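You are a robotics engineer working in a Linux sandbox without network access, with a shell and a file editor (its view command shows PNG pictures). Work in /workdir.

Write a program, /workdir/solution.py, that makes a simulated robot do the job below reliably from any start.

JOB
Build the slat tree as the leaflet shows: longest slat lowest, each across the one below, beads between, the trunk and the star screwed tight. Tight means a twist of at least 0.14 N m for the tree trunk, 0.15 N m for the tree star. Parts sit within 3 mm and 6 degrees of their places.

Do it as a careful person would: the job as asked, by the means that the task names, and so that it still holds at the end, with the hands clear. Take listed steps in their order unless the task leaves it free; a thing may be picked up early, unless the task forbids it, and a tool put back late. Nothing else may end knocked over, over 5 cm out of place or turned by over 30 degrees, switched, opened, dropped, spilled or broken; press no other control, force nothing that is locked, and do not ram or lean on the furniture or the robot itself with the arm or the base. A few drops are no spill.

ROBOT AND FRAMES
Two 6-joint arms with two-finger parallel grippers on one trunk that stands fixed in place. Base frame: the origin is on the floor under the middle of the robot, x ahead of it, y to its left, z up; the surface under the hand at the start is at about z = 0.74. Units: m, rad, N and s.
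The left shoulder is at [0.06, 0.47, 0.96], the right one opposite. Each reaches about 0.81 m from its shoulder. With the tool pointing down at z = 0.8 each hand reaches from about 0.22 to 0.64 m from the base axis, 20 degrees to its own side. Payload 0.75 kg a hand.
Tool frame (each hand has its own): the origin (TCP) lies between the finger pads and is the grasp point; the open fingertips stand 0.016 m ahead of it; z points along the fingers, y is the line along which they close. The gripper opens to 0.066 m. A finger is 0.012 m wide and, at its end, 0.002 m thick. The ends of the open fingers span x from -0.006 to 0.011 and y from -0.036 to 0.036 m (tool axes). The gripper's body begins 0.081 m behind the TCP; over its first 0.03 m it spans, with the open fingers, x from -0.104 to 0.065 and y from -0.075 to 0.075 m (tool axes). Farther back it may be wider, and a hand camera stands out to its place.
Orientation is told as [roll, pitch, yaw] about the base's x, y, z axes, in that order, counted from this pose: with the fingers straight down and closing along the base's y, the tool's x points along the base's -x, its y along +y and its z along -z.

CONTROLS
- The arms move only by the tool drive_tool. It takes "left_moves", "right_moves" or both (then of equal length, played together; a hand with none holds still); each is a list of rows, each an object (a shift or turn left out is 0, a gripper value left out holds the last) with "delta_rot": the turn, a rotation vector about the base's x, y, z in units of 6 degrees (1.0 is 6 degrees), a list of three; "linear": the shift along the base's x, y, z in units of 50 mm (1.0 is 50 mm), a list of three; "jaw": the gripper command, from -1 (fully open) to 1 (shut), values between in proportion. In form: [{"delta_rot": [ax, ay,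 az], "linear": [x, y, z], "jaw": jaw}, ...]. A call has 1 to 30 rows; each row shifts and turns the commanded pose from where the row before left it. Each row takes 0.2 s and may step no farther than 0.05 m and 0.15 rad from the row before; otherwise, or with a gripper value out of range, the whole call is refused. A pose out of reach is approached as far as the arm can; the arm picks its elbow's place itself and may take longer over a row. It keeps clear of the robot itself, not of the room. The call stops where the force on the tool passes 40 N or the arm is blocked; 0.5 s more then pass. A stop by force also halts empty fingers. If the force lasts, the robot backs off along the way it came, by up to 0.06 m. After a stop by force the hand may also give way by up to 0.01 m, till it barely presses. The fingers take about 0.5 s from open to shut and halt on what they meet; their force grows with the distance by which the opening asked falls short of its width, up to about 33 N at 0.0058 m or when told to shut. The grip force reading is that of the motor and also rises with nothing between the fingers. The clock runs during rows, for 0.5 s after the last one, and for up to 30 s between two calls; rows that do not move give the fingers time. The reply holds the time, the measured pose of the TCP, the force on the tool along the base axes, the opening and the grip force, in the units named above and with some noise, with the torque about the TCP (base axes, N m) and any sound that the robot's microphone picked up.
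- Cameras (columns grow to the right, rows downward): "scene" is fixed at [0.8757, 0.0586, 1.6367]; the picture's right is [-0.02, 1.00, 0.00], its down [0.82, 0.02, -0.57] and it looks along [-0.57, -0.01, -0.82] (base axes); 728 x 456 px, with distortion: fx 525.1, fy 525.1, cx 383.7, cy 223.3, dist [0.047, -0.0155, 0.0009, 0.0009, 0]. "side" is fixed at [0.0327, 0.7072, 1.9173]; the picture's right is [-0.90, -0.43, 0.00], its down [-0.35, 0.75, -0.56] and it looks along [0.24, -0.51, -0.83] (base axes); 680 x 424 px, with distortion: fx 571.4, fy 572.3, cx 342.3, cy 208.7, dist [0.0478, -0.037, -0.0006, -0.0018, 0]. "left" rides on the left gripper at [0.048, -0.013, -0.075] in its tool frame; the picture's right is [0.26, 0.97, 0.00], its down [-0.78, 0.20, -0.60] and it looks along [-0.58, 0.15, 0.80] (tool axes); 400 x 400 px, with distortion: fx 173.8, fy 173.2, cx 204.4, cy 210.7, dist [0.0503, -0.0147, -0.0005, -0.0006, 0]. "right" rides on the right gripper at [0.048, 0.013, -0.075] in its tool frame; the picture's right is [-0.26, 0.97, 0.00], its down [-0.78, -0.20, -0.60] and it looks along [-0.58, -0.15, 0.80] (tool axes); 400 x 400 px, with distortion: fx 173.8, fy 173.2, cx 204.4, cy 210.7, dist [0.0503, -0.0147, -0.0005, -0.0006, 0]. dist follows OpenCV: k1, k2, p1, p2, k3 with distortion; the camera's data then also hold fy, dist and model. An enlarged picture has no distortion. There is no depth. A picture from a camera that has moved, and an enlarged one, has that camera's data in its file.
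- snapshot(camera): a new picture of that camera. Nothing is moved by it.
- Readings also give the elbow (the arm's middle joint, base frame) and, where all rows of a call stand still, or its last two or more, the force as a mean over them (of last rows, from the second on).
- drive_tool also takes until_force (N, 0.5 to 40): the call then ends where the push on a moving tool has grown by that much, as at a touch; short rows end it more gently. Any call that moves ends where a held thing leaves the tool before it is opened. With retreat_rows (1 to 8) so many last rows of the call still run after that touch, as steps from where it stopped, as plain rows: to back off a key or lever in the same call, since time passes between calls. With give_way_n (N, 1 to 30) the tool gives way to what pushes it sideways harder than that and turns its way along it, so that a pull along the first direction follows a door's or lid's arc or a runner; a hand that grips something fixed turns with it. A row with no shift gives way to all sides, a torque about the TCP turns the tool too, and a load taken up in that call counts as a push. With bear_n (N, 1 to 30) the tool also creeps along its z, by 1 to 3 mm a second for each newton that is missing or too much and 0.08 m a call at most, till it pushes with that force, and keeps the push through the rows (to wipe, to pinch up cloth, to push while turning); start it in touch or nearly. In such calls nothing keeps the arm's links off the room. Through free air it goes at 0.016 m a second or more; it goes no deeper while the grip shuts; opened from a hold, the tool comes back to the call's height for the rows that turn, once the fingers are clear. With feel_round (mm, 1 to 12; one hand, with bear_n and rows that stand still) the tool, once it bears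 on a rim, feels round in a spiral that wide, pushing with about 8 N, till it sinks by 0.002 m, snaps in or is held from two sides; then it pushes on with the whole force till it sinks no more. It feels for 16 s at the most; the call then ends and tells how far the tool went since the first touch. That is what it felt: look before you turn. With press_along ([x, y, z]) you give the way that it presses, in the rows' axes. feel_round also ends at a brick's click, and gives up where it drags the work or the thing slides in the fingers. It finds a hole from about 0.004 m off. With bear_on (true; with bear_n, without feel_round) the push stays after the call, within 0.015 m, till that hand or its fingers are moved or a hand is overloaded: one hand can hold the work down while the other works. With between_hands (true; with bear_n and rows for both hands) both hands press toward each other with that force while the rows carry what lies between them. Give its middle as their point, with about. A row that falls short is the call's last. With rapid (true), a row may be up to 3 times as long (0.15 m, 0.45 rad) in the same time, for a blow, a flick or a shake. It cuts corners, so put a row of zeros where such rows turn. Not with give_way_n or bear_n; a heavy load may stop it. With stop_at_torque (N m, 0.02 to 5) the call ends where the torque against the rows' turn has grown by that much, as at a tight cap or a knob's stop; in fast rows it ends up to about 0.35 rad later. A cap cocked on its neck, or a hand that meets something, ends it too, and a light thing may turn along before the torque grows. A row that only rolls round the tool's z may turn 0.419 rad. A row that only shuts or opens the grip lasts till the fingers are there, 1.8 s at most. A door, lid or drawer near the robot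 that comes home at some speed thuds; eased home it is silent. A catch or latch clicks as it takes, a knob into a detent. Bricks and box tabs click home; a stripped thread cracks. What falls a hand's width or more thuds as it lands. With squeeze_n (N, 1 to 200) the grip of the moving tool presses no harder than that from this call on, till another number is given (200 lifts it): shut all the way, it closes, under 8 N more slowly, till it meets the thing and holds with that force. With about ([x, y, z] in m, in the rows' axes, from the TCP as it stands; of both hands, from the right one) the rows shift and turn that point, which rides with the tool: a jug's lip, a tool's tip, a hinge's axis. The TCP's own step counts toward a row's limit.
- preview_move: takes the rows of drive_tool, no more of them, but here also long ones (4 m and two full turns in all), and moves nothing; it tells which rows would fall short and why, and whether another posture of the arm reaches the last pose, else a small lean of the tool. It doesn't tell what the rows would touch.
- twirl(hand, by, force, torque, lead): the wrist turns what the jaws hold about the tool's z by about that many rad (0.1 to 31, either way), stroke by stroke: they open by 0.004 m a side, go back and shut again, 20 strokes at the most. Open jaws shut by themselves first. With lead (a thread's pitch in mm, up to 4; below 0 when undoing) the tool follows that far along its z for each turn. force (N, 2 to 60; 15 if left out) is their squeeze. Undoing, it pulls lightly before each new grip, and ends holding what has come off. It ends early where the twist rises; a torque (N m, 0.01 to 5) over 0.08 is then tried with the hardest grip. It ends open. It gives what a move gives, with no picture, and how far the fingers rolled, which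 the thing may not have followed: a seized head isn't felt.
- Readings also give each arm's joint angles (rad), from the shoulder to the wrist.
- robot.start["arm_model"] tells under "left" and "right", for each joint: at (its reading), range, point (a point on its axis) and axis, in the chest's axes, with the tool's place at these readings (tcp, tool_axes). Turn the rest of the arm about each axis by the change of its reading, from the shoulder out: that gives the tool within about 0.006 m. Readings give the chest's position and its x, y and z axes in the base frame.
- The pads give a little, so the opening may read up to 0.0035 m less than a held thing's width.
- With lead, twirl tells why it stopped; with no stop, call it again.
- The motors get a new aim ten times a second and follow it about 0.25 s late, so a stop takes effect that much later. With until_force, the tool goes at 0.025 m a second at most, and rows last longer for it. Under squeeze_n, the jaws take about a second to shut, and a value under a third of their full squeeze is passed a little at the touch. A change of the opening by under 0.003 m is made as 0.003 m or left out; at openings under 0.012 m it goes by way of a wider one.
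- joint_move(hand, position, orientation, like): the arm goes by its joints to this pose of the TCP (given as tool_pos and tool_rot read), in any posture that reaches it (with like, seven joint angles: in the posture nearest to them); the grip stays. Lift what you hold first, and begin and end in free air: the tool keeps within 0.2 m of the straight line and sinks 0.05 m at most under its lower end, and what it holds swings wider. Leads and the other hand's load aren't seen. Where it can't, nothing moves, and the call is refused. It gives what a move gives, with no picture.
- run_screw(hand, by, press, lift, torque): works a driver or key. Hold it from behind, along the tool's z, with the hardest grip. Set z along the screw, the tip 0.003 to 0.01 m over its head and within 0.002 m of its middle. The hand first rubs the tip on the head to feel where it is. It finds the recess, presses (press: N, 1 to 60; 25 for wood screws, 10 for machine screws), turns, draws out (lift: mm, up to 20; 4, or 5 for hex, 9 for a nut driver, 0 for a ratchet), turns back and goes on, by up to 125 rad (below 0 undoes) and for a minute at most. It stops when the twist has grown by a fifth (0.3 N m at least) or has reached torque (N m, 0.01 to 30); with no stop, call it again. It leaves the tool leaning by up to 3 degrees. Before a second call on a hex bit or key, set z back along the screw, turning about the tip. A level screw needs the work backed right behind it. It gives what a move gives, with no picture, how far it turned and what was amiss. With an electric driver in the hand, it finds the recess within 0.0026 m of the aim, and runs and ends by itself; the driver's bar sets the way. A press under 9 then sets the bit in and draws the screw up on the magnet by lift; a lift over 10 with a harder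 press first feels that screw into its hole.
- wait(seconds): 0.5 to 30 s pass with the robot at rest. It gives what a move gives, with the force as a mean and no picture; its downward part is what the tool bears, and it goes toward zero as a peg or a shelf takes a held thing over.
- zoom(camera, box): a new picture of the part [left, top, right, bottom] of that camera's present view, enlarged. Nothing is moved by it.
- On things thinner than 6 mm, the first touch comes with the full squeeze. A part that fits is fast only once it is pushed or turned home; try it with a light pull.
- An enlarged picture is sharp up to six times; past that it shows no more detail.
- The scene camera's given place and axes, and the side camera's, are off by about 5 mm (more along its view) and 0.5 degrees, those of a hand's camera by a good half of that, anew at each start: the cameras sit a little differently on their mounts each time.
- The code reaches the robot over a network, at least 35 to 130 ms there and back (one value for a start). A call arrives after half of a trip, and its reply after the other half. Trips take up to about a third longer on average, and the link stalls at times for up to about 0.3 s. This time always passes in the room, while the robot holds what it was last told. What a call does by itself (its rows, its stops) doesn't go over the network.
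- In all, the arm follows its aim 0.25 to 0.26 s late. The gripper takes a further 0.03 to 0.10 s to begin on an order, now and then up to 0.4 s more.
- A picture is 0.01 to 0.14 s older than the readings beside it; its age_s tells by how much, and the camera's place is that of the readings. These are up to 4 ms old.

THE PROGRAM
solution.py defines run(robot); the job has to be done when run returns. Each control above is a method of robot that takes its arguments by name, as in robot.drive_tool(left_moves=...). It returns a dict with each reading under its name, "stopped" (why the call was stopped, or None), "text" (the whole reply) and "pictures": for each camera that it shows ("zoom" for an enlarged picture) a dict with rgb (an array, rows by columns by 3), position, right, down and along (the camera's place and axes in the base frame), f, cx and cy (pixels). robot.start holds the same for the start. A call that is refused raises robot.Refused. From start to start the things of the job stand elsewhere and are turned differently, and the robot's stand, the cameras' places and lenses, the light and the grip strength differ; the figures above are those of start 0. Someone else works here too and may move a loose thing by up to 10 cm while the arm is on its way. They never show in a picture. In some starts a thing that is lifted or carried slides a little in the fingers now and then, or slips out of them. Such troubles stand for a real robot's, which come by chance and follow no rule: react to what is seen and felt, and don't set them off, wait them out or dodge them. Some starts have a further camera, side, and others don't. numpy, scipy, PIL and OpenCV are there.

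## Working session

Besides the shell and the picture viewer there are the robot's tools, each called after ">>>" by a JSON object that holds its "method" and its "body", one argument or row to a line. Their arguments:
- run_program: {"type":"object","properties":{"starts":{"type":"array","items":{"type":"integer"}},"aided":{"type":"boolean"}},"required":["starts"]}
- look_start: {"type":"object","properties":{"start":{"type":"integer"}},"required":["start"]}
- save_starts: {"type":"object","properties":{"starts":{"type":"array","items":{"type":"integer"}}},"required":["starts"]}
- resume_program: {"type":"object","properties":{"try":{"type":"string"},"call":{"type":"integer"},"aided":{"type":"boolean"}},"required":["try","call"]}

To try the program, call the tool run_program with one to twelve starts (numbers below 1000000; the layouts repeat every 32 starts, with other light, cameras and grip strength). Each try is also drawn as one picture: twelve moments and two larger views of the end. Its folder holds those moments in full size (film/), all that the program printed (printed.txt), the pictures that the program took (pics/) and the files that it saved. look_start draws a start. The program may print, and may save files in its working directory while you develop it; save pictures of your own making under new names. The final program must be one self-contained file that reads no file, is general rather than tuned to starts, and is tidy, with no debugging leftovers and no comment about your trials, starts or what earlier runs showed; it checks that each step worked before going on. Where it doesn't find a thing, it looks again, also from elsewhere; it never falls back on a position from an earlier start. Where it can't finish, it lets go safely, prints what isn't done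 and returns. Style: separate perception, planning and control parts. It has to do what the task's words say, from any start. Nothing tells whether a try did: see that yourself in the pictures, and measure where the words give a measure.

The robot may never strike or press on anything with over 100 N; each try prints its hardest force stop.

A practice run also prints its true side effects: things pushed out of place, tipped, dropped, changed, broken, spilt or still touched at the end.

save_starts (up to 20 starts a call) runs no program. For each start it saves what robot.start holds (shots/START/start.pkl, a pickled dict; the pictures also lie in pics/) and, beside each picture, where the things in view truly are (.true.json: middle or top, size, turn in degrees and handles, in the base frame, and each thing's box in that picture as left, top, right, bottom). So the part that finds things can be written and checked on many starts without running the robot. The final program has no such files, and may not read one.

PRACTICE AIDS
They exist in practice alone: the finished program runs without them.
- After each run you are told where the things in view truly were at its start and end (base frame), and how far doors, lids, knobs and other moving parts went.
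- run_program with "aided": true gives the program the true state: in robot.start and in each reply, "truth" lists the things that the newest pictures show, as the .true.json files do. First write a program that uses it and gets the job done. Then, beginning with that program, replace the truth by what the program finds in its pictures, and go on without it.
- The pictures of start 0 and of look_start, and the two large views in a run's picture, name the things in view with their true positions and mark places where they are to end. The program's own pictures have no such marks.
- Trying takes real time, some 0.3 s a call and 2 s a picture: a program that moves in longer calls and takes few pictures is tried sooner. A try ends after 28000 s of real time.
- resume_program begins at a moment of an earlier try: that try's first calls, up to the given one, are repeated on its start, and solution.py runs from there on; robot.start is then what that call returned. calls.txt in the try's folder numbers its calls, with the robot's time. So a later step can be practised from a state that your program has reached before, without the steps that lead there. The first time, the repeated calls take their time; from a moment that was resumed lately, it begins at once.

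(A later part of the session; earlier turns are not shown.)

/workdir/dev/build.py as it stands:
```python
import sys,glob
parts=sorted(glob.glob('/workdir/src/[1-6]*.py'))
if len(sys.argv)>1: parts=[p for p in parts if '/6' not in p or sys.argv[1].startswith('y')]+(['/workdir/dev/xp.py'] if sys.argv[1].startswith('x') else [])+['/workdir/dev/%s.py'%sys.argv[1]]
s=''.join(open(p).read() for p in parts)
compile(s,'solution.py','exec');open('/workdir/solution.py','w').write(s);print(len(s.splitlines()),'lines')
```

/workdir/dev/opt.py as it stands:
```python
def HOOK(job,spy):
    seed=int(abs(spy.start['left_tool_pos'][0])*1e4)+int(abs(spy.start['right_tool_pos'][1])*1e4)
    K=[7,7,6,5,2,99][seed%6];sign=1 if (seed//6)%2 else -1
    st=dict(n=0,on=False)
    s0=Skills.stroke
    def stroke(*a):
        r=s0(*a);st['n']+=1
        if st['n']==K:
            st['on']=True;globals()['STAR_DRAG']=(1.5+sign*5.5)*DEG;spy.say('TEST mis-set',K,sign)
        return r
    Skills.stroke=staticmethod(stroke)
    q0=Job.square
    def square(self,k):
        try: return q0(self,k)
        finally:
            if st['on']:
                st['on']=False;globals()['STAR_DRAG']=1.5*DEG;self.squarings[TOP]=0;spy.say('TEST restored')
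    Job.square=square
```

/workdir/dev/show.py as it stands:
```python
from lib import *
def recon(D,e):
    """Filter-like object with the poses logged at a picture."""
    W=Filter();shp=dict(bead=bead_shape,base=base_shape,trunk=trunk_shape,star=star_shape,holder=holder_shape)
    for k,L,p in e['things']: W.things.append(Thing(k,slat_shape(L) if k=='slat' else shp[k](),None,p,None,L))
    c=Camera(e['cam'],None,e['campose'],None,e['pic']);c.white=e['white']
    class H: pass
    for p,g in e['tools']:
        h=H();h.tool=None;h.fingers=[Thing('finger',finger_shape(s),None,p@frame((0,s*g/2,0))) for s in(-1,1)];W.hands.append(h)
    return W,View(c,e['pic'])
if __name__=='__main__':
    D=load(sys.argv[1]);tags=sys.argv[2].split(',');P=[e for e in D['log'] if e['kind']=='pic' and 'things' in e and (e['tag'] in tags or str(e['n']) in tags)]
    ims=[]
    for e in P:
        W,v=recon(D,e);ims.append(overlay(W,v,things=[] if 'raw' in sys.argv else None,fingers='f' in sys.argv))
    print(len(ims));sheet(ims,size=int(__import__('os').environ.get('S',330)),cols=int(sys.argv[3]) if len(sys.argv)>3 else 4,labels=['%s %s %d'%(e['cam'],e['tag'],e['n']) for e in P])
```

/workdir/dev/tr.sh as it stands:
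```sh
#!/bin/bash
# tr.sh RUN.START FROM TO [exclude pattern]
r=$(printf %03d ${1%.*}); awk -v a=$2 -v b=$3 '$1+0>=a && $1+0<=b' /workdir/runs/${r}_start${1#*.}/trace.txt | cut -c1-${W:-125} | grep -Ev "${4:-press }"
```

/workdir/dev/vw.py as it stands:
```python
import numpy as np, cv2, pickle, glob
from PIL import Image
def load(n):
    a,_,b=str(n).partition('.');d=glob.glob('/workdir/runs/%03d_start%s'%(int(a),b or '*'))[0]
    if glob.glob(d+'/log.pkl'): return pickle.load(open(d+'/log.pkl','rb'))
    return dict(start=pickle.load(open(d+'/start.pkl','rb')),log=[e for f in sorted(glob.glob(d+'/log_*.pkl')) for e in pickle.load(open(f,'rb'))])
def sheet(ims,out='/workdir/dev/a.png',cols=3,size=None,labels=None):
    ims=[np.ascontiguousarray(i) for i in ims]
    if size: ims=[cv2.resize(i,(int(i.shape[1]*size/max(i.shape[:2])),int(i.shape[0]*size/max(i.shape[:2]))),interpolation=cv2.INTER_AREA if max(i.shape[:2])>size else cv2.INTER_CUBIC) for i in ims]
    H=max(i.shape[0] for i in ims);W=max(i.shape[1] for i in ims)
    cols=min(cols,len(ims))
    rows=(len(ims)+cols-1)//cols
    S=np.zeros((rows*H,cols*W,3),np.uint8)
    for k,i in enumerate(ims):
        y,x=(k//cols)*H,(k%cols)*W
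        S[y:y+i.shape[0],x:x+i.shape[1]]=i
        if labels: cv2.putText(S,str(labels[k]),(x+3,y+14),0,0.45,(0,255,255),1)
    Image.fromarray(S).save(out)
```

View /workdir/runs/044_start237/film.png

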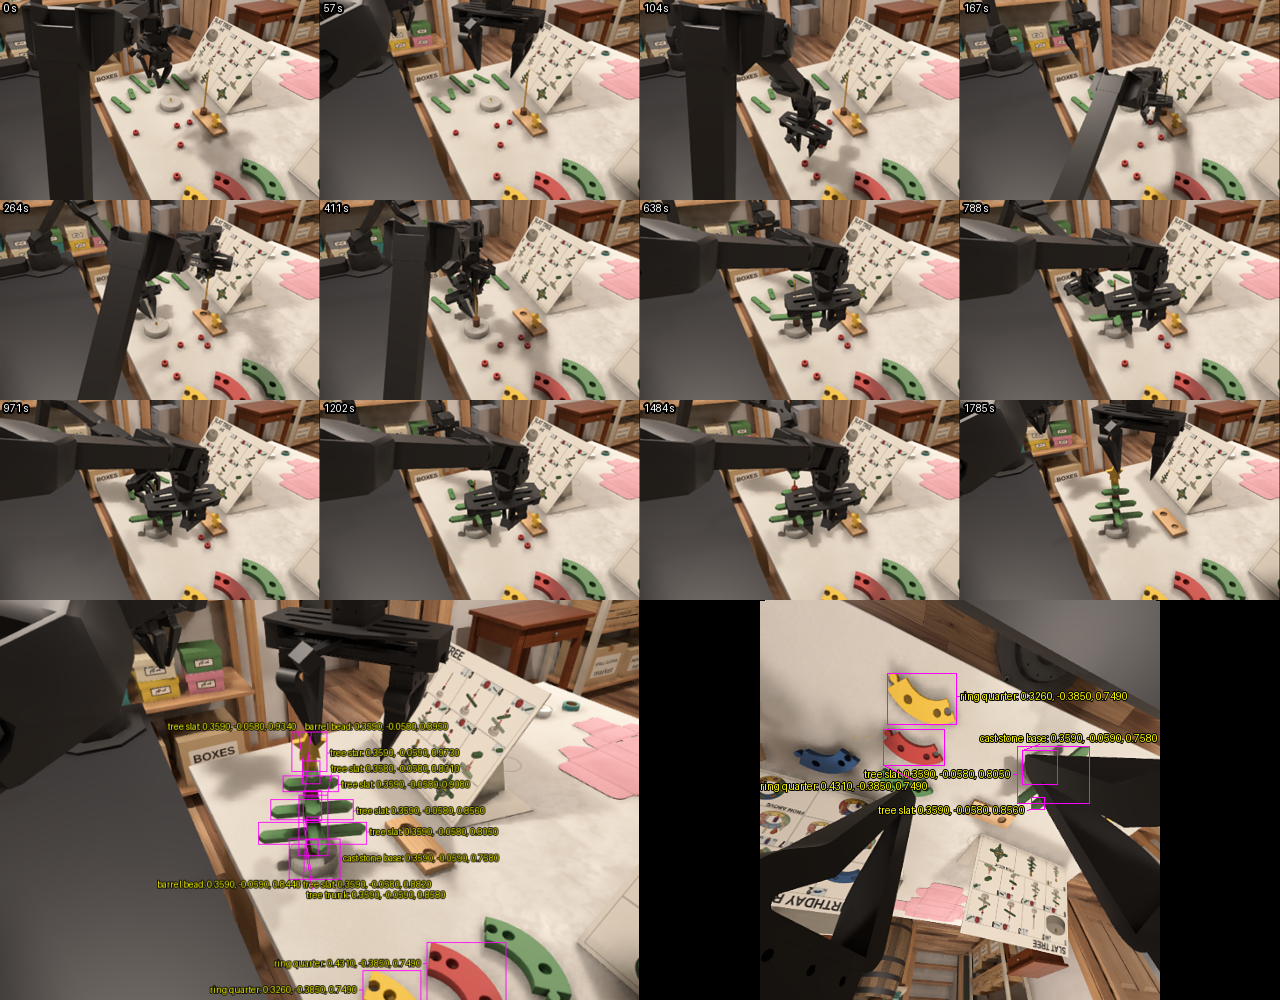

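```bash
cd /workdir/runs/044_start237; ls | head; ls pics | wc -l; ls pics | tail -4; sed -n '400,406p' calls.txt | cut -c1-200; cat printed.txt; grep -n "def squaring" -A32 ../../src/42_plan.py
```

```text
calls.txt
film
film.png
pics
printed.txt
solution.py
928
997_right.json
997_right.png
998_zoom.json
998_zoom.png
400 666.0 s zoom
401 666.1 s zoom
402 666.2 s zoom
403 668.6 s drive_tool
404 668.6 s zoom
405 670.0 s drive_tool
406 671.4 s drive_tool
The tree is built.
182:    def squaring(self, slat, angle, tree):
183-        """A grasp of a threaded slat that turns it about the trunk by an angle as the fingers shut."""
184-        options = [Grasp(hand, slat, yaw, lean, offset) for hand in self.hands for yaw in (0, np.pi) for lean in LEANS
185-                   for offset in np.array([0, 15, -15, 28, -28, 42, -42, 56, -56]) * MM if abs(offset) < slat.length / 2 - 16 * MM]
186-        top = max(part.above(HOLDS[part.kind][3])[2] for part in tree)
187-        for grasp in options:
188-            grasp.local = frame(axes=turn_z(angle)) @ grasp.local
189-            grasp.hover = max(grasp.hover, top - slat.place()[2] + 20 * MM)
190-        return self.best_grasp(options, spared=[thing for thing in tree if thing.place()[2] < slat.place()[2]])
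191-
192-    def raking(self, thing):
193-        options = [Rake(hand, thing, turned * DEG, lean * DEG) for hand in self.hands if not hand.load()
194-                   for turned in (0, 12, -12) for lean in (30, 37, 43, 50, -30, -37, -43, -50)]
195-        return self.best_grasp(options, lambda rake: Space(self.scene, Body(rake.hand, rake.opening), [thing]).cost(
196-            [shifted(rake.pose(), share * Rake.WAY) for share in (0.5, 1)]))
197-
198-    def free_places(self, thing):
199-        """Poses on the table, amid the kit's other parts and clear of them, of the work and of strange things."""
200-        marks, own = self.scene.marks(), balls_of(thing.kind, thing.length)
201-        low, high = np.maximum(marks.min(0), (0.27, -1)), marks.max(0)
202-        others = np.vstack([other.balls() for other in self.scene.world.things if other is not thing]
203-                           + [np.r_[self.work_spot, TABLE_Z, 0.085], self.scene.clutter])
204-        for x in np.arange(low[0], high[0], 0.02):
205-            for y in np.arange(low[1], high[1], 0.02):
206-                for yaw in ANY_YAW[::2]:
207-                    balls = carry_balls(resting((x, y), yaw), own)
208-                    places = balls[:, :2]
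209-                    if (cdist(places, others[:, :2]) - balls[:, 3:] - others[:, 3]).min() < 18 * MM:
210-                        continue
211-                    if (places >= low).all() and (places <= high).all() and (places[:, 0] < far_side(marks, places[:, 1])).all():
212-                        yield resting((x, y), yaw)
213-
214-    def resting_place(self, hand, thing, grip, target=None, hands=()):
```

```bash
cd /workdir; mv runs/044_start237/pics /tmp/pics237; rm -rf runs/044_*/pics; python dev/build.py y1
```

```text
2889 lines
```

>>> {"method": "run_program", "body": {
  "starts": [237,242,243,244,245,246,247,248,249,250,251,269],
  "aided": true
}}

```text
start 237: the program ran to its end; ended at 1595 s after 1014 calls; force stops 0; side effects: none; picture: runs/045_start237/film.png
truly, at the start (base frame, m): cast stone base middle [0.474, 0.051, 0.758], turned -71.0 degrees; tree slat middle [0.42, 0.272, 0.745], turned -83.0 degrees; barrel bead middle [0.283, -0.042, 0.747], turned -137.0 degrees; tree slat middle [0.603, 0.198, 0.745], turned -92.0 degrees; barrel bead middle [0.484, -0.083, 0.747], turned -163.0 degrees; tree slat middle [0.288, 0.151, 0.745], turned -76.0 degrees; barrel bead middle [0.432, -0.078, 0.747], turned -142.0 degrees; tree slat middle [0.536, 0.266, 0.745], turned -71.0 degrees; barrel bead middle [0.395, -0.168, 0.747], turned -150.0 degrees; tree slat middle [0.356, 0.204, 0.745], turned -99.0 degrees; barrel bead middle [0.324, -0.27, 0.747], turned 170.0 degrees; tree slat middle [0.473, 0.25, 0.745], turned -94.0 degrees; tree trunk middle [0.553, -0.073, 0.838], turned 177.0 degrees; tree star middle [0.549, -0.153, 0.781], turned -93.0 degrees; trunk holder middle [0.551, -0.113, 0.748],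 turned -93.0 degrees; ring quarter middle [0.326, -0.385, 0.749], turned -92.0 degrees
truly, at the end (base frame, m): cast stone base middle [0.342, -0.035, 0.758], turned -87.0 degrees; tree slat middle [0.342, -0.034, 0.805], turned 140.0 degrees; barrel bead middle [0.343, -0.035, 0.869], turned -54.0 degrees; tree slat middle [0.342, -0.035, 0.831], turned -129.0 degrees; barrel bead middle [0.342, -0.035, 0.921], turned -147.0 degrees; tree slat middle [0.343, -0.035, 0.857], turned 141.0 degrees; barrel bead middle [0.342, -0.035, 0.895], turned -149.0 degrees; tree slat middle [0.343, -0.035, 0.882], turned -129.0 degrees; barrel bead middle [0.342, -0.035, 0.818], turned -95.0 degrees; tree slat middle [0.342, -0.035, 0.908], turned 140.0 degrees; barrel bead middle [0.343, -0.035, 0.844], turned -157.0 degrees; tree slat middle [0.342, -0.035, 0.934], turned 52.0 degrees; tree trunk middle [0.342, -0.035, 0.858], turned -160.0 degrees; tree star middle [0.342, -0.035, 0.973], turned -20.0 degrees; ring quarter middle [0.326, -0.385, 0.749], turned -92.0 degrees; ring quarter middle [0.431, -0.385, 0.749], turned -88.0 degrees
To set the base within reach: the bead cannot be brought down as it is held
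To put the trunk on the base: the trunk was out of reach
To put the trunk on the base: the trunk was out of reach
The tree is built.
calls 1014 sim 1593 real 2575 cpu 155

start 242: the program ran to its end; ended at 1470 s after 949 calls; force stops 0; side effects: none; picture: runs/045_start242/film.png
truly, at the start (base frame, m): cast stone base middle [0.388, 0.093, 0.758], turned -126.0 degrees; tree slat middle [0.361, 0.311, 0.745], turned -93.0 degrees; barrel bead middle [0.249, 0.027, 0.747], turned -145.0 degrees; tree slat middle [0.548, 0.197, 0.745], turned -108.0 degrees; barrel bead middle [0.353, -0.104, 0.747], turned -160.0 degrees; tree slat middle [0.24, 0.316, 0.745], turned -89.0 degrees; barrel bead middle [0.235, -0.09, 0.747], turned -58.0 degrees; tree slat middle [0.483, 0.317, 0.745], turned -91.0 degrees; barrel bead middle [0.474, -0.199, 0.747], turned 139.0 degrees; tree slat middle [0.286, 0.325, 0.745], turned -89.0 degrees; barrel bead middle [0.217, -0.157, 0.747], turned -149.0 degrees; tree slat middle [0.43, 0.285, 0.745], turned -112.0 degrees; tree trunk middle [0.497, -0.034, 0.838], turned -160.0 degrees; tree star middle [0.525, -0.109, 0.781], turned -70.0 degrees; trunk holder middle [0.511, -0.071, 0.748], turned -70.0 degrees; ring quarter middle [0.381, -0.335, 0.749], turned -88.0 degrees
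truly, at the end (base frame, m): cast stone base middle [0.319, -0.038, 0.758], turned -148.0 degrees; tree slat middle [0.318, -0.038, 0.805], turned 136.0 degrees; barrel bead middle [0.319, -0.038, 0.895], turned 41.0 degrees; tree slat middle [0.318, -0.038, 0.831], turned -134.0 degrees; barrel bead middle [0.319, -0.038, 0.869], turned -148.0 degrees; tree slat middle [0.318, -0.038, 0.856], turned 135.0 degrees; barrel bead middle [0.319, -0.038, 0.921], turned -64.0 degrees; tree slat middle [0.318, -0.038, 0.882], turned 44.0 degrees; barrel bead middle [0.318, -0.038, 0.844], turned 148.0 degrees; tree slat middle [0.319, -0.038, 0.908], turned 134.0 degrees; barrel bead middle [0.318, -0.038, 0.818], turned -145.0 degrees; tree slat middle [0.319, -0.038, 0.934], turned 46.0 degrees; tree trunk middle [0.319, -0.038, 0.858], turned -148.0 degrees; tree star middle [0.319, -0.038, 0.973], turned 159.0 degrees; ring quarter middle [0.276, -0.335, 0.749], turned -92.0 degrees; ring quarter middle [0.381, -0.335, 0.749], turned -88.0 degrees
The tree is built.
calls 949 sim 1468 real 2249 cpu 128

start 243: the program ran to its end; ended at 1500 s after 948 calls; force stops 0; side effects: none; picture: runs/045_start243/film.png
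truly, at the start (base frame, m): cast stone base middle [0.357, -0.018, 0.758], turned -49.0 degrees; tree slat middle [0.365, 0.179, 0.745], turned -94.0 degrees; barrel bead middle [0.221, -0.077, 0.747], turned -161.0 degrees; tree slat middle [0.549, 0.13, 0.745], turned -88.0 degrees; barrel bead middle [0.288, -0.121, 0.747], turned 62.0 degrees; tree slat middle [0.255, 0.235, 0.745], turned -97.0 degrees; barrel bead middle [0.322, -0.233, 0.747], turned 144.0 degrees; tree slat middle [0.48, 0.17, 0.745], turned -93.0 degrees; barrel bead middle [0.433, -0.152, 0.747], turned -178.0 degrees; tree slat middle [0.314, 0.193, 0.745], turned -97.0 degrees; barrel bead middle [0.393, -0.241, 0.747], turned -155.0 degrees; tree slat middle [0.43, 0.188, 0.745], turned -89.0 degrees; tree trunk middle [0.54, -0.215, 0.838], turned 161.0 degrees; tree star middle [0.514, -0.291, 0.781], turned -109.0 degrees; trunk holder middle [0.527, -0.253, 0.748], turned -109.0 degrees; ring quarter middle [0.381, -0.435, 0.749], turned -88.0 degrees
truly, at the end (base frame, m): cast stone base middle [0.344, -0.044, 0.758], turned -53.0 degrees; tree slat middle [0.344, -0.044, 0.805], turned 133.0 degrees; barrel bead middle [0.344, -0.044, 0.921], turned -111.0 degrees; tree slat middle [0.344, -0.044, 0.831], turned -138.0 degrees; barrel bead middle [0.344, -0.044, 0.895], turned 53.0 degrees; tree slat middle [0.344, -0.044, 0.857], turned -48.0 degrees; barrel bead middle [0.344, -0.044, 0.844], turned 161.0 degrees; tree slat middle [0.344, -0.044, 0.882], turned -138.0 degrees; barrel bead middle [0.344, -0.044, 0.818], turned 178.0 degrees; tree slat middle [0.344, -0.044, 0.908], turned 130.0 degrees; barrel bead middle [0.344, -0.044, 0.869], turned -137.0 degrees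; tree slat middle [0.344, -0.044, 0.934], turned 42.0 degrees; tree trunk middle [0.344, -0.044, 0.858], turned -167.0 degrees; tree star middle [0.344, -0.044, 0.973], turned -32.0 degrees; ring quarter middle [0.381, -0.435, 0.749], turned -88.0 degrees; ring quarter middle [0.276, -0.435, 0.749], turned -92.0 degrees
The tree is built.
calls 948 sim 1498 real 2353 cpu 123

start 244: the program ran to its end; ended at 1369 s after 898 calls; force stops 0; side effects: none; picture: runs/045_start244/film.png
truly, at the start (base frame, m): cast stone base middle [0.478, -0.031, 0.758], turned 12.0 degrees; tree slat middle [0.411, 0.172, 0.745], turned -93.0 degrees; barrel bead middle [0.28, -0.087, 0.747], turned 143.0 degrees; tree slat middle [0.58, 0.183, 0.745], turned -92.0 degrees; barrel bead middle [0.426, -0.169, 0.747], turned -179.0 degrees; tree slat middle [0.288, 0.132, 0.745], turned -70.0 degrees; barrel bead middle [0.382, -0.095, 0.747], turned -142.0 degrees; tree slat middle [0.507, 0.225, 0.745], turned -87.0 degrees; barrel bead middle [0.298, -0.161, 0.747], turned -164.0 degrees; tree slat middle [0.359, 0.129, 0.745], turned -85.0 degrees; barrel bead middle [0.316, -0.311, 0.747], turned -89.0 degrees; tree slat middle [0.46, 0.215, 0.745], turned 84.0 degrees; tree trunk middle [0.499, -0.169, 0.838], turned -154.0 degrees; tree star middle [0.534, -0.241, 0.781], turned -64.0 degrees; trunk holder middle [0.517, -0.205, 0.748], turned -64.0 degrees; ring quarter middle [0.326, -0.435, 0.749], turned -92.0 degrees
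truly, at the end (base frame, m): cast stone base middle [0.336, -0.036, 0.758], turned 21.0 degrees; tree slat middle [0.336, -0.036, 0.805], turned 143.0 degrees; barrel bead middle [0.337, -0.036, 0.921], turned 93.0 degrees; tree slat middle [0.336, -0.036, 0.831], turned -126.0 degrees; barrel bead middle [0.336, -0.036, 0.844], turned -157.0 degrees; tree slat middle [0.336, -0.036, 0.857], turned 144.0 degrees; barrel bead middle [0.337, -0.036, 0.895], turned -56.0 degrees; tree slat middle [0.337, -0.036, 0.882], turned 53.0 degrees; barrel bead middle [0.336, -0.036, 0.818], turned 171.0 degrees; tree slat middle [0.337, -0.036, 0.908], turned -37.0 degrees; barrel bead middle [0.336, -0.036, 0.869], turned -48.0 degrees; tree slat middle [0.337, -0.036, 0.934], turned -129.0 degrees; tree trunk middle [0.336, -0.036, 0.858], turned -126.0 degrees; tree star middle [0.336, -0.036, 0.973], turned -25.0 degrees; ring quarter middle [0.326, -0.435, 0.749], turned -92.0 degrees; ring quarter middle [0.431, -0.435, 0.749], turned -88.0 degrees
The tree is built.
calls 898 sim 1366 real 2165 cpu 132

start 245: the program ran to its end; ended at 1469 s after 973 calls; force stops 0; side effects: none; picture: runs/045_start245/film.png
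truly, at the start (base frame, m): cast stone base middle [0.417, -0.035, 0.758], turned 29.0 degrees; tree slat middle [0.358, 0.198, 0.745], turned -89.0 degrees; barrel bead middle [0.325, -0.047, 0.747], turned 171.0 degrees; tree slat middle [0.533, 0.141, 0.745], turned -90.0 degrees; barrel bead middle [0.406, -0.135, 0.747], turned -167.0 degrees; tree slat middle [0.256, 0.249, 0.745], turned -99.0 degrees; barrel bead middle [0.342, -0.171, 0.747], turned 155.0 degrees; tree slat middle [0.475, 0.234, 0.745], turned -81.0 degrees; barrel bead middle [0.284, -0.191, 0.747], turned -162.0 degrees; tree slat middle [0.298, 0.086, 0.745], turned -106.0 degrees; barrel bead middle [0.348, -0.271, 0.747], turned -176.0 degrees; tree slat middle [0.442, 0.083, 0.745], turned -90.0 degrees; tree trunk middle [0.442, -0.221, 0.838], turned -150.0 degrees; tree star middle [0.482, -0.291, 0.781], turned -60.0 degrees; trunk holder middle [0.462, -0.256, 0.748], turned -60.0 degrees; ring quarter middle [0.381, -0.435, 0.749], turned -88.0 degrees
truly, at the end (base frame, m): cast stone base middle [0.329, -0.054, 0.758], turned 30.0 degrees; tree slat middle [0.328, -0.054, 0.805], turned 134.0 degrees; barrel bead middle [0.329, -0.054, 0.895], turned 166.0 degrees; tree slat middle [0.329, -0.054, 0.831], turned -138.0 degrees; barrel bead middle [0.329, -0.054, 0.921], turned 164.0 degrees; tree slat middle [0.329, -0.054, 0.857], turned -47.0 degrees; barrel bead middle [0.328, -0.054, 0.818], turned 119.0 degrees; tree slat middle [0.329, -0.054, 0.882], turned 43.0 degrees; barrel bead middle [0.329, -0.054, 0.844], turned -152.0 degrees; tree slat middle [0.329, -0.054, 0.908], turned -48.0 degrees; barrel bead middle [0.328, -0.054, 0.869], turned -150.0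 degrees; tree slat middle [0.328, -0.054, 0.934], turned -137.0 degrees; tree trunk middle [0.329, -0.054, 0.858], turned -7.0 degrees; tree star middle [0.329, -0.054, 0.973], turned 157.0 degrees; ring quarter middle [0.276, -0.435, 0.749], turned -92.0 degrees; ring quarter middle [0.381, -0.435, 0.749], turned -88.0 degrees
To screw the trunk tight: the fingertips are not on the base
The tree is built.
calls 973 sim 1467 real 2261 cpu 134

start 246: the program ran to its end; ended at 1532 s after 980 calls; force stops 0; side effects: none; picture: runs/045_start246/film.png
truly, at the start (base frame, m): cast stone base middle [0.377, 0.056, 0.758], turned 128.0 degrees; tree slat middle [0.37, 0.234, 0.745], turned -88.0 degrees; barrel bead middle [0.231, -0.026, 0.747], turned -123.0 degrees; tree slat middle [0.544, 0.235, 0.745], turned -95.0 degrees; barrel bead middle [0.284, -0.11, 0.747], turned 143.0 degrees; tree slat middle [0.236, 0.131, 0.745], turned -77.0 degrees; barrel bead middle [0.39, -0.152, 0.747], turned 169.0 degrees; tree slat middle [0.485, 0.207, 0.745], turned -77.0 degrees; barrel bead middle [0.364, -0.094, 0.747], turned 147.0 degrees; tree slat middle [0.313, 0.255, 0.745], turned -98.0 degrees; barrel bead middle [0.302, -0.218, 0.747], turned 105.0 degrees; tree slat middle [0.428, 0.291, 0.745], turned -84.0 degrees; tree trunk middle [0.517, -0.121, 0.838], turned 152.0 degrees; tree star middle [0.479, -0.192, 0.781], turned -118.0 degrees; trunk holder middle [0.498, -0.156, 0.748], turned -118.0 degrees; ring quarter middle [0.381, -0.385, 0.749], turned -88.0 degrees
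truly, at the end (base frame, m): cast stone base middle [0.322, -0.025, 0.758], turned 112.0 degrees; tree slat middle [0.322, -0.025, 0.805], turned 143.0 degrees; barrel bead middle [0.322, -0.024, 0.869], turned -61.0 degrees; tree slat middle [0.322, -0.025, 0.831], turned -128.0 degrees; barrel bead middle [0.322, -0.025, 0.895], turned 71.0 degrees; tree slat middle [0.322, -0.024, 0.857], turned 142.0 degrees; barrel bead middle [0.323, -0.025, 0.818], turned -164.0 degrees; tree slat middle [0.322, -0.024, 0.882], turned 51.0 degrees; barrel bead middle [0.322, -0.025, 0.921], turned -87.0 degrees; tree slat middle [0.322, -0.025, 0.908], turned 142.0 degrees; barrel bead middle [0.322, -0.024, 0.844], turned 85.0 degrees; tree slat middle [0.322, -0.025, 0.934], turned 54.0 degrees; tree trunk middle [0.322, -0.025, 0.858], turned 176.0 degrees; tree star middle [0.322, -0.025, 0.973], turned -24.0 degrees; ring quarter middle [0.276, -0.385, 0.749], turned -92.0 degrees; ring quarter middle [0.381, -0.385, 0.749], turned -88.0 degrees
The tree is built.
calls 980 sim 1530 real 2466 cpu 146

start 247: the program ran to its end; ended at 1404 s after 913 calls; force stops 0; side effects: none; picture: runs/045_start247/film.png
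truly, at the start (base frame, m): cast stone base middle [0.487, 0.0, 0.758], turned 148.0 degrees; tree slat middle [0.364, 0.255, 0.745], turned -90.0 degrees; barrel bead middle [0.241, 0.027, 0.747], turned 175.0 degrees; tree slat middle [0.523, 0.251, 0.745], turned -88.0 degrees; barrel bead middle [0.285, -0.05, 0.747], turned -179.0 degrees; tree slat middle [0.224, 0.231, 0.745], turned -97.0 degrees; barrel bead middle [0.28, -0.148, 0.747], turned -160.0 degrees; tree slat middle [0.48, 0.25, 0.745], turned -91.0 degrees; barrel bead middle [0.48, -0.105, 0.747], turned 148.0 degrees; tree slat middle [0.311, 0.298, 0.745], turned -98.0 degrees; barrel bead middle [0.363, -0.164, 0.747], turned 170.0 degrees; tree slat middle [0.425, 0.164, 0.745], turned -65.0 degrees; tree trunk middle [0.561, -0.131, 0.838], turned 177.0 degrees; tree star middle [0.557, -0.211, 0.781], turned -93.0 degrees; leaflet middle [0.714, 0.074, 0.873], turned -91.0 degrees; trunk holder middle [0.559, -0.171, 0.748], turned -93.0 degrees
truly, at the end (base frame, m): cast stone base middle [0.367, -0.056, 0.758], turned 134.0 degrees; tree slat middle [0.366, -0.056, 0.805], turned 156.0 degrees; barrel bead middle [0.367, -0.055, 0.895], turned -125.0 degrees; tree slat middle [0.367, -0.056, 0.831], turned -115.0 degrees; barrel bead middle [0.367, -0.055, 0.921], turned -143.0 degrees; tree slat middle [0.367, -0.056, 0.856], turned -25.0 degrees; barrel bead middle [0.367, -0.055, 0.869], turned -95.0 degrees; tree slat middle [0.367, -0.056, 0.882], turned 66.0 degrees; barrel bead middle [0.366, -0.056, 0.844], turned 147.0 degrees; tree slat middle [0.367, -0.055, 0.908], turned 154.0 degrees; barrel bead middle [0.367, -0.055, 0.818], turned -163.0 degrees; tree slat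 middle [0.367, -0.055, 0.934], turned -115.0 degrees; tree trunk middle [0.367, -0.056, 0.858], turned -160.0 degrees; tree star middle [0.367, -0.056, 0.973], turned -17.0 degrees; ring quarter middle [0.276, -0.385, 0.749], turned -92.0 degrees; ring quarter middle [0.381, -0.385, 0.749], turned -88.0 degrees
The tree is built.
calls 913 sim 1400 real 2273 cpu 131

start 248: the program ran to its end; ended at 871 s after 531 calls; force stops 0; side effects: none; picture: runs/045_start248/film.png
truly, at the start (base frame, m): cast stone base middle [0.479, 0.034, 0.758], turned -13.0 degrees; tree slat middle [0.464, 0.31, 0.745], turned -82.0 degrees; barrel bead middle [0.504, -0.13, 0.747], turned 64.0 degrees; tree slat middle [0.629, 0.26, 0.745], turned -94.0 degrees; barrel bead middle [0.397, -0.063, 0.747], turned 47.0 degrees; tree slat middle [0.33, 0.324, 0.745], turned -84.0 degrees; barrel bead middle [0.48, -0.176, 0.747], turned -150.0 degrees; tree slat middle [0.573, 0.279, 0.745], turned -98.0 degrees; barrel bead middle [0.399, -0.138, 0.747], turned -176.0 degrees; tree slat middle [0.396, 0.259, 0.745], turned -98.0 degrees; barrel bead middle [0.383, -0.213, 0.747], turned -67.0 degrees; tree slat middle [0.521, 0.289, 0.745], turned -94.0 degrees; tree trunk middle [0.608, -0.063, 0.838], turned 174.0 degrees; tree star middle [0.599, -0.142, 0.781], turned -96.0 degrees; ring quarter middle [0.376, -0.335, 0.749], turned -92.0 degrees; trunk holder middle [0.603, -0.102, 0.748], turned -96.0 degrees
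truly, at the end (base frame, m): cast stone base middle [0.337, -0.054, 0.758], turned -35.0 degrees; tree slat middle [0.337, -0.053, 0.805], turned 147.0 degrees; barrel bead middle [0.504, -0.13, 0.747], turned 64.0 degrees; tree slat middle [0.629, 0.26, 0.745], turned -94.0 degrees; barrel bead middle [0.419, -0.195, 0.747], turned 7.0 degrees; tree slat middle [0.33, 0.324, 0.745], turned -84.0 degrees; barrel bead middle [0.48, -0.176, 0.747], turned -150.0 degrees; tree slat middle [0.573, 0.279, 0.745], turned -98.0 degrees; barrel bead middle [0.337, -0.054, 0.818], turned -173.0 degrees; tree slat middle [0.396, 0.259, 0.745], turned -98.0 degrees; barrel bead middle [0.383, -0.213, 0.747], turned -67.0 degrees; tree slat middle [0.521, 0.289, 0.745], turned -94.0 degrees; tree trunk middle [0.337, -0.054, 0.858], turned -137.0 degrees; tree star middle [0.599, -0.143, 0.781], turned -95.0 degrees; ring quarter middle [0.376, -0.335, 0.749], turned -92.0 degrees; ring quarter middle [0.481, -0.336, 0.749], turned -88.0 degrees
To thread slat 2: no slat is to be seen
To thread slat 2: no slat is to be seen
To thread slat 2: no slat is to be seen
To thread slat 2: no slat is to be seen
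To thread slat 2: no slat is to be seen
To thread slat 2: no slat is to be seen
To thread slat 2: no slat is to be seen
Not done: thread slat 2; set slat 2 across; thread bead 2; thread slat 3; set slat 3 across; thread bead 3; thread slat 4; set slat 4 across; thread bead 4; thread slat 5; set slat 5 across; thread bead 5; thread slat 6; set slat 6 across; check the slats; put the star on; screw the star tight; check the tree
calls 531 sim 871 real 843 cpu 95

start 249: the program ran to its end; ended at 1418 s after 943 calls; force stops 0; side effects: none; picture: runs/045_start249/film.png
truly, at the start (base frame, m): cast stone base middle [0.357, 0.017, 0.758], turned 178.0 degrees; tree slat middle [0.46, 0.211, 0.745], turned -95.0 degrees; barrel bead middle [0.351, -0.159, 0.747], turned 111.0 degrees; tree slat middle [0.646, 0.143, 0.745], turned -87.0 degrees; barrel bead middle [0.402, -0.108, 0.747], turned 167.0 degrees; tree slat middle [0.346, 0.182, 0.745], turned -106.0 degrees; barrel bead middle [0.365, -0.215, 0.747], turned -177.0 degrees; tree slat middle [0.582, 0.21, 0.745], turned -101.0 degrees; barrel bead middle [0.439, -0.164, 0.747], turned -153.0 degrees; tree slat middle [0.406, 0.211, 0.745], turned -89.0 degrees; barrel bead middle [0.444, -0.277, 0.747], turned -179.0 degrees; tree slat middle [0.518, 0.084, 0.745], turned -87.0 degrees; tree trunk middle [0.61, -0.041, 0.838], turned 176.0 degrees; tree star middle [0.605, -0.121, 0.781], turned -94.0 degrees; trunk holder middle [0.607, -0.081, 0.748], turned -94.0 degrees; ring quarter middle [0.376, -0.435, 0.749], turned -92.0 degrees
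truly, at the end (base frame, m): cast stone base middle [0.337, -0.049, 0.758], turned 171.0 degrees; tree slat middle [0.337, -0.049, 0.805], turned 144.0 degrees; barrel bead middle [0.337, -0.049, 0.818], turned 123.0 degrees; tree slat middle [0.337, -0.049, 0.831], turned -127.0 degrees; barrel bead middle [0.337, -0.049, 0.921], turned -106.0 degrees; tree slat middle [0.337, -0.049, 0.856], turned 143.0 degrees; barrel bead middle [0.336, -0.049, 0.869], turned -161.0 degrees; tree slat middle [0.337, -0.049, 0.882], turned -126.0 degrees; barrel bead middle [0.337, -0.049, 0.844], turned -148.0 degrees; tree slat middle [0.337, -0.049, 0.908], turned 143.0 degrees; barrel bead middle [0.337, -0.049, 0.895], turned -149.0 degrees; tree slat middle [0.337, -0.049, 0.934], turned -124.0 degrees; tree trunk middle [0.337, -0.049, 0.858], turned -140.0 degrees; tree star middle [0.337, -0.049, 0.973], turned -21.0 degrees; ring quarter middle [0.376, -0.435, 0.749], turned -92.0 degrees; ring quarter middle [0.481, -0.436, 0.749], turned -88.0 degrees
To put the trunk on the base: the base is not where it was
The tree is built.
calls 943 sim 1416 real 2205 cpu 134

start 250: the program ran to its end; ended at 1390 s after 926 calls; force stops 0; side effects: none; picture: runs/045_start250/film.png
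truly, at the start (base frame, m): cast stone base middle [0.373, 0.022, 0.758], turned 112.0 degrees; tree slat middle [0.476, 0.195, 0.745], turned -92.0 degrees; barrel bead middle [0.495, -0.087, 0.747], turned 174.0 degrees; tree slat middle [0.644, 0.182, 0.745], turned -91.0 degrees; barrel bead middle [0.523, -0.209, 0.747], turned -178.0 degrees; tree slat middle [0.348, 0.213, 0.745], turned -95.0 degrees; barrel bead middle [0.454, -0.164, 0.747], turned 170.0 degrees; tree slat middle [0.573, 0.236, 0.745], turned -86.0 degrees; barrel bead middle [0.455, -0.268, 0.747], turned 176.0 degrees; tree slat middle [0.419, 0.152, 0.745], turned -109.0 degrees; barrel bead middle [0.413, -0.246, 0.747], turned 172.0 degrees; tree slat middle [0.568, 0.099, 0.745], turned -111.0 degrees; tree trunk middle [0.578, -0.035, 0.838], turned -168.0 degrees; tree star middle [0.595, -0.113, 0.781], turned -78.0 degrees; trunk holder middle [0.587, -0.074, 0.748], turned -78.0 degrees; ring quarter middle [0.376, -0.435, 0.749], turned -92.0 degrees
truly, at the end (base frame, m): cast stone base middle [0.36, -0.056, 0.758], turned 100.0 degrees; tree slat middle [0.359, -0.056, 0.805], turned -119.0 degrees; barrel bead middle [0.359, -0.056, 0.818], turned -178.0 degrees; tree slat middle [0.359, -0.056, 0.831], turned -31.0 degrees; barrel bead middle [0.359, -0.056, 0.895], turned -150.0 degrees; tree slat middle [0.359, -0.056, 0.856], turned 60.0 degrees; barrel bead middle [0.36, -0.056, 0.844], turned 171.0 degrees; tree slat middle [0.359, -0.056, 0.882], turned -32.0 degrees; barrel bead middle [0.359, -0.056, 0.921], turned -146.0 degrees; tree slat middle [0.359, -0.057, 0.908], turned -122.0 degrees; barrel bead middle [0.359, -0.056, 0.869], turned -166.0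 degrees; tree slat middle [0.359, -0.056, 0.934], turned -31.0 degrees; tree trunk middle [0.36, -0.056, 0.858], turned 173.0 degrees; tree star middle [0.36, -0.056, 0.973], turned -46.0 degrees; ring quarter middle [0.376, -0.435, 0.749], turned -92.0 degrees
To thread slat 3: the slat is not where it was
The tree is built.
calls 926 sim 1387 real 2311 cpu 132

start 251: the program ran to its end; ended at 1605 s after 990 calls; force stops 0; side effects: none; picture: runs/045_start251/film.png
truly, at the start (base frame, m): cast stone base middle [0.352, 0.049, 0.758], turned -179.0 degrees; tree slat middle [0.473, 0.31, 0.745], turned -95.0 degrees; barrel bead middle [0.412, -0.059, 0.747], turned 123.0 degrees; tree slat middle [0.639, 0.216, 0.745], turned -96.0 degrees; barrel bead middle [0.482, 0.03, 0.747], turned -177.0 degrees; tree slat middle [0.366, 0.337, 0.745], turned -90.0 degrees; barrel bead middle [0.342, -0.086, 0.747], turned -152.0 degrees; tree slat middle [0.536, 0.168, 0.745], turned -98.0 degrees; barrel bead middle [0.474, -0.1, 0.747], turned 116.0 degrees; tree slat middle [0.412, 0.254, 0.745], turned -93.0 degrees; barrel bead middle [0.46, -0.208, 0.747], turned -178.0 degrees; tree slat middle [0.549, 0.335, 0.745], turned -80.0 degrees; tree trunk middle [0.618, -0.068, 0.838], turned 151.0 degrees; tree star middle [0.579, -0.138, 0.781], turned -119.0 degrees; ring quarter middle [0.376, -0.335, 0.749], turned -92.0 degrees; trunk holder middle [0.599, -0.103, 0.748], turned -119.0 degrees
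truly, at the end (base frame, m): cast stone base middle [0.34, -0.052, 0.758], turned 174.0 degrees; tree slat middle [0.339, -0.052, 0.805], turned 141.0 degrees; barrel bead middle [0.339, -0.052, 0.895], turned 109.0 degrees; tree slat middle [0.339, -0.052, 0.831], turned -126.0 degrees; barrel bead middle [0.339, -0.052, 0.844], turned 165.0 degrees; tree slat middle [0.339, -0.052, 0.856], turned 142.0 degrees; barrel bead middle [0.339, -0.052, 0.921], turned 118.0 degrees; tree slat middle [0.339, -0.052, 0.882], turned -128.0 degrees; barrel bead middle [0.339, -0.052, 0.818], turned -160.0 degrees; tree slat middle [0.339, -0.052, 0.908], turned 141.0 degrees; barrel bead middle [0.339, -0.052, 0.869], turned -151.0 degrees; tree slat middle [0.339, -0.052, 0.934], turned -127.0 degrees; tree trunk middle [0.34, -0.052, 0.858], turned -152.0 degrees; tree star middle [0.34, -0.052, 0.973], turned -23.0 degrees; ring quarter middle [0.376, -0.335, 0.749], turned -92.0 degrees; ring quarter middle [0.481, -0.335, 0.749], turned -88.0 degrees
The tree is built.
calls 990 sim 1602 real 2489 cpu 151

start 269: the program ran to its end; ended at 1670 s after 1035 calls; force stops 0; side effects: none; picture: runs/045_start269/film.png
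truly, at the start (base frame, m): cast stone base middle [0.474, 0.051, 0.758], turned -71.0 degrees; tree slat middle [0.42, 0.272, 0.745], turned -83.0 degrees; barrel bead middle [0.283, -0.042, 0.747], turned -137.0 degrees; tree slat middle [0.603, 0.198, 0.745], turned -92.0 degrees; barrel bead middle [0.484, -0.083, 0.747], turned -163.0 degrees; tree slat middle [0.288, 0.151, 0.745], turned -76.0 degrees; barrel bead middle [0.432, -0.078, 0.747], turned -142.0 degrees; tree slat middle [0.536, 0.266, 0.745], turned -71.0 degrees; barrel bead middle [0.395, -0.167, 0.747], turned -150.0 degrees; tree slat middle [0.356, 0.205, 0.745], turned -99.0 degrees; barrel bead middle [0.324, -0.269, 0.747], turned 170.0 degrees; tree slat middle [0.473, 0.25, 0.745], turned -94.0 degrees; tree trunk middle [0.553, -0.073, 0.838], turned 177.0 degrees; tree star middle [0.549, -0.153, 0.781], turned -93.0 degrees; trunk holder middle [0.551, -0.113, 0.748], turned -93.0 degrees; ring quarter middle [0.326, -0.385, 0.749], turned -92.0 degrees
truly, at the end (base frame, m): cast stone base middle [0.361, -0.06, 0.758], turned -93.0 degrees; tree slat middle [0.361, -0.06, 0.805], turned 154.0 degrees; barrel bead middle [0.361, -0.06, 0.869], turned -116.0 degrees; tree slat middle [0.361, -0.059, 0.831], turned -114.0 degrees; barrel bead middle [0.361, -0.059, 0.895], turned 41.0 degrees; tree slat middle [0.361, -0.06, 0.857], turned 155.0 degrees; barrel bead middle [0.361, -0.06, 0.921], turned -144.0 degrees; tree slat middle [0.361, -0.06, 0.882], turned -114.0 degrees; barrel bead middle [0.361, -0.06, 0.818], turned -164.0 degrees; tree slat middle [0.361, -0.059, 0.908], turned 155.0 degrees; barrel bead middle [0.361, -0.06, 0.844], turned 176.0 degrees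; tree slat middle [0.361, -0.06, 0.934], turned 64.0 degrees; tree trunk middle [0.361, -0.06, 0.858], turned -163.0 degrees; tree star middle [0.361, -0.06, 0.973], turned -8.0 degrees; ring quarter middle [0.326, -0.385, 0.749], turned -92.0 degrees; ring quarter middle [0.431, -0.385, 0.749], turned -88.0 degrees
The tree is built.
calls 1035 sim 1667 real 2712 cpu 167
```

```bash
cd /workdir; cp dev/solution_044.py solution.py; grep -n "measure_slats\|  *square \|add_layer\|holds (True, 0.0[12]\|set_star" runs/045_start237/trace.txt | awk '$4!="holds"' | cut -c1-110
```

```text
230: 313   511  add_layer
267: 360   592  add_layer
298: 403   656  add_layer
340: 456   732  add_layer
373: 505   804  add_layer
418: 550   880  add_layer
462: 592   945  add_layer
510: 634  1012  add_layer
559: 677  1075  add_layer
590: 717  1136  add_layer
623: 755  1189  add_layer
686: 803  1251   measure_slats 1.1/1.1 1.5/0.5 1.6/0.0 1.2/-0.4 0.9/-0.3
687: 803  1251  set_star
756: 865  1349   measure_slats 0.9/0.9 1.8/0.8 1.2/-0.5 1.0/-0.2 0.8/-0.2
769: 878  1369   measure_slats 0.9/0.9 1.7/0.7 1.4/-0.3 1.3/-0.1 0.7/-0.6
782: 890  1387   measure_slats 1.0/1.0 1.7/0.7 1.5/-0.2 1.5/-0.0 0.4/-1.1
795: 902  1406   measure_slats 1.0/1.0 1.7/0.7 1.4/-0.3 1.3/-0.0 -0.1/-1.5
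808: 914  1424   measure_slats 0.9/0.9 1.7/0.8 1.4/-0.3 1.3/-0.0 -0.0/-1.4
821: 926  1442   measure_slats 1.0/1.0 1.7/0.7 1.5/-0.2 1.4/-0.1 3.2/1.9
823: 933  1466   square 10
831: 937  1466    measure_slats 1.0/1.0 1.7/0.8 1.4/-0.3 1.6/0.2 2.5/0.9
844: 954  1494    measure_slats 1.0/1.0 1.7/0.7 1.6/-0.1 1.2/-0.5 1.8/0.6
863: 981  1538   measure_slats 1.0/1.0 1.7/0.7 1.7/0.0 1.0/-0.7 1.4/0.4
880: 993  1555   measure_slats 0.8/0.8 1.6/0.7 1.4/-0.2 1.1/-0.3 1.3/0.2
902:1014  1593    measure_slats 1.0/1.0 1.7/0.7 1.2/-0.5 0.6/-0.7 2.1/1.6
```

```bash
cd /workdir; W=200 bash dev/tr.sh 45.248 0 29; grep -n "= holder\|= base" runs/045_start248/trace.txt | cut -c1-230 | tail -3; cat dev/many.py; cat dev/lib.py
```

```text
   0     0  survey
   0     0   . sc 0.0mm 0.0deg  0.0s
   0     0   . si 20.7mm 0.7deg sl9 sl9 sl9 sl9! be9 be9 be9 be9 be9 0.2s
   4    11   . sc 1.4mm 0.0deg sl9 sl9 sl9 sl9! be9 be9 be9 be9 be9 ho9 ba9 sl9 sl9 st8 tr9 0.4s
   4    11   . si 0.7mm 0.0deg sl9 sl9 sl9 sl9! be9 be9 be9 be9 be9 ho9 ba9 sl9 sl9 st9 tr9 0.3s
   5    11   . scz 0.2mm 0.0deg be9 be9 be9 be9 be9 ho9 ba8 st8 tr9 0.2s
   6    11   . scz 1.7mm 0.0deg sl9 sl9 sl9 SL5 be9 ba9 sl9 sl9 0.5s
   7    11   . scz 0.1mm 0.0deg SL3 be9 be9 be9 be9 be9 ho9 ba9 st8 tr9 0.5s
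   8    11   . scz 1.3mm 0.0deg sl9 sl9 sl9 sl8! be9 be9 ho9 ba9 sl9 sl9 0.3s
  11    20   . le 3.0mm 2.5deg sl9 ba9 sl9 sl9 0.2s
  13    24   . le 2.9mm 0.5deg sl7 sl8 sl9 sl9! ba9 sl9 sl9 0.2s
  15    27   . le 7.7mm 0.3deg sl9 sl9 sl9 sl9 be9 be9 be9 ho9 ba9 sl9 sl9 st9 tr9 0.4s
  17    31   . le 0.6mm 0.1deg ho9 ba9 0.1s
  21    41   . ri 5.7mm 3.4deg be9 be9 be9 be9 ho7 ST4 0.3s
  23    45   . ri 1.7mm 0.2deg be9 be9 be9 ho9 0.1s
  25    48   . ri 9.7mm 1.4deg sl9? sl9? sl9? sl9? be9 be9 be9 be9 be9 ho8 ba9 tr8 0.3s
  27    53   . ri 1.8mm 0.4deg be9 be9 ba9 sl9? sl9? 0.1s
  28    57   = slat65(3,3) slat190(3,3) slat115(3,3) slat140(3,3) bead(3,4) bead(3,3) bead(3,4) bead(3,3) bead(3,4) holder(3,4) base(3,4) slat90(3,3) slat140(3,3) star(2,3) trunk(3,4)
  28    57  place_base
  29    60   pick G(right bead lean0 off0 c0.00)
from lib import *
from show import recon
import os
ims=[];L=[]
for spec in sys.argv[2:]:
    run,_,ns=spec.partition(':');D=load(run)
    for e in D['log']:
        if e['kind']=='pic' and str(e['n']) in ns.split(','):
            if 'things' in e and not os.environ.get('RAW'):
                W,v=recon(D,e)
                for h in W.hands: h.body_balls=lambda q:np.zeros((1,4));h.arm=type('A',(),{'read':None})
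                ims.append(overlay(W,v))
            else: ims.append(e['pic']['rgb'])
            L.append('%s %d %s %s'%(run,e['n'],e['cam'][:2],e['tag']))
sheet(ims,cols=int(sys.argv[1]),size=int(os.environ.get('S',350)),labels=L)
import glob,pickle,sys,numpy as np,cv2
from vw import load,sheet
for _f in sorted(glob.glob('/workdir/src/[1-6]*.py')): exec(compile(open(_f).read(),_f,'exec'))
np.set_printoptions(precision=2,suppress=True,linewidth=200)
def overlay(W,view,things=None,scale=1,fingers=False,gamma=0.75):
    im=(255*np.clip(view.rgb/255,0,1)**gamma).astype(np.uint8)
    if scale!=1: im=cv2.resize(im,None,fx=scale,fy=scale,interpolation=cv2.INTER_CUBIC)
    im=np.ascontiguousarray(im)
    def dot(p,c): cv2.circle(im,tuple(int(v) for v in np.round((p+.5)*scale-.5)),1 if scale>1 or view.lens.focal[0]>400 else 0,c,-1)
    for t in W.traces(view,W.things if things is None else things):
        for p in view.pixels(carry(t.thing.pose(),t.points)): dot(p,(255,0,255) if t.piece.paint!='red' else (0,255,255))
    if fingers:
        for h in W.hands:
            for f in h.fingers:
                for s in f.solids:
                    for p in view.pixels(carry(f.pose(),outline(view,f,s)[0])): dot(p,(255,255,0))
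    return im
def from_truth(W,truth,flat=0.4,yaw=0.4):
    for t in truth:
        n=t['name'];z=TABLE_Z;L=0
        if n=='tree slat': L=t['size'][0];k,sh='slat',slat_shape(L)
        elif n=='barrel bead': k,sh='bead',bead_shape()
        elif n=='cast stone base': k,sh='base',base_shape()
        elif n=='tree trunk': k,sh,z='trunk',trunk_shape(),TABLE_Z+TRUNK_SEAT
        elif n=='tree star': k,sh,z='star',star_shape(),TABLE_Z+STAR_SEAT
        elif n=='trunk holder': k,sh='holder',holder_shape()
        else: continue
        W.enter(Thing(k,sh,W.allot(spread(flat,yaw,0.05,0.03)),frame(t['centre'][:2]+[z],turn_z(t['yaw']*DEG)),None,L))
```

```bash
cd /workdir/dev; S=480 python many.py 3 45.248:3,4,6,8,13,15
```

```text
(no output)
```

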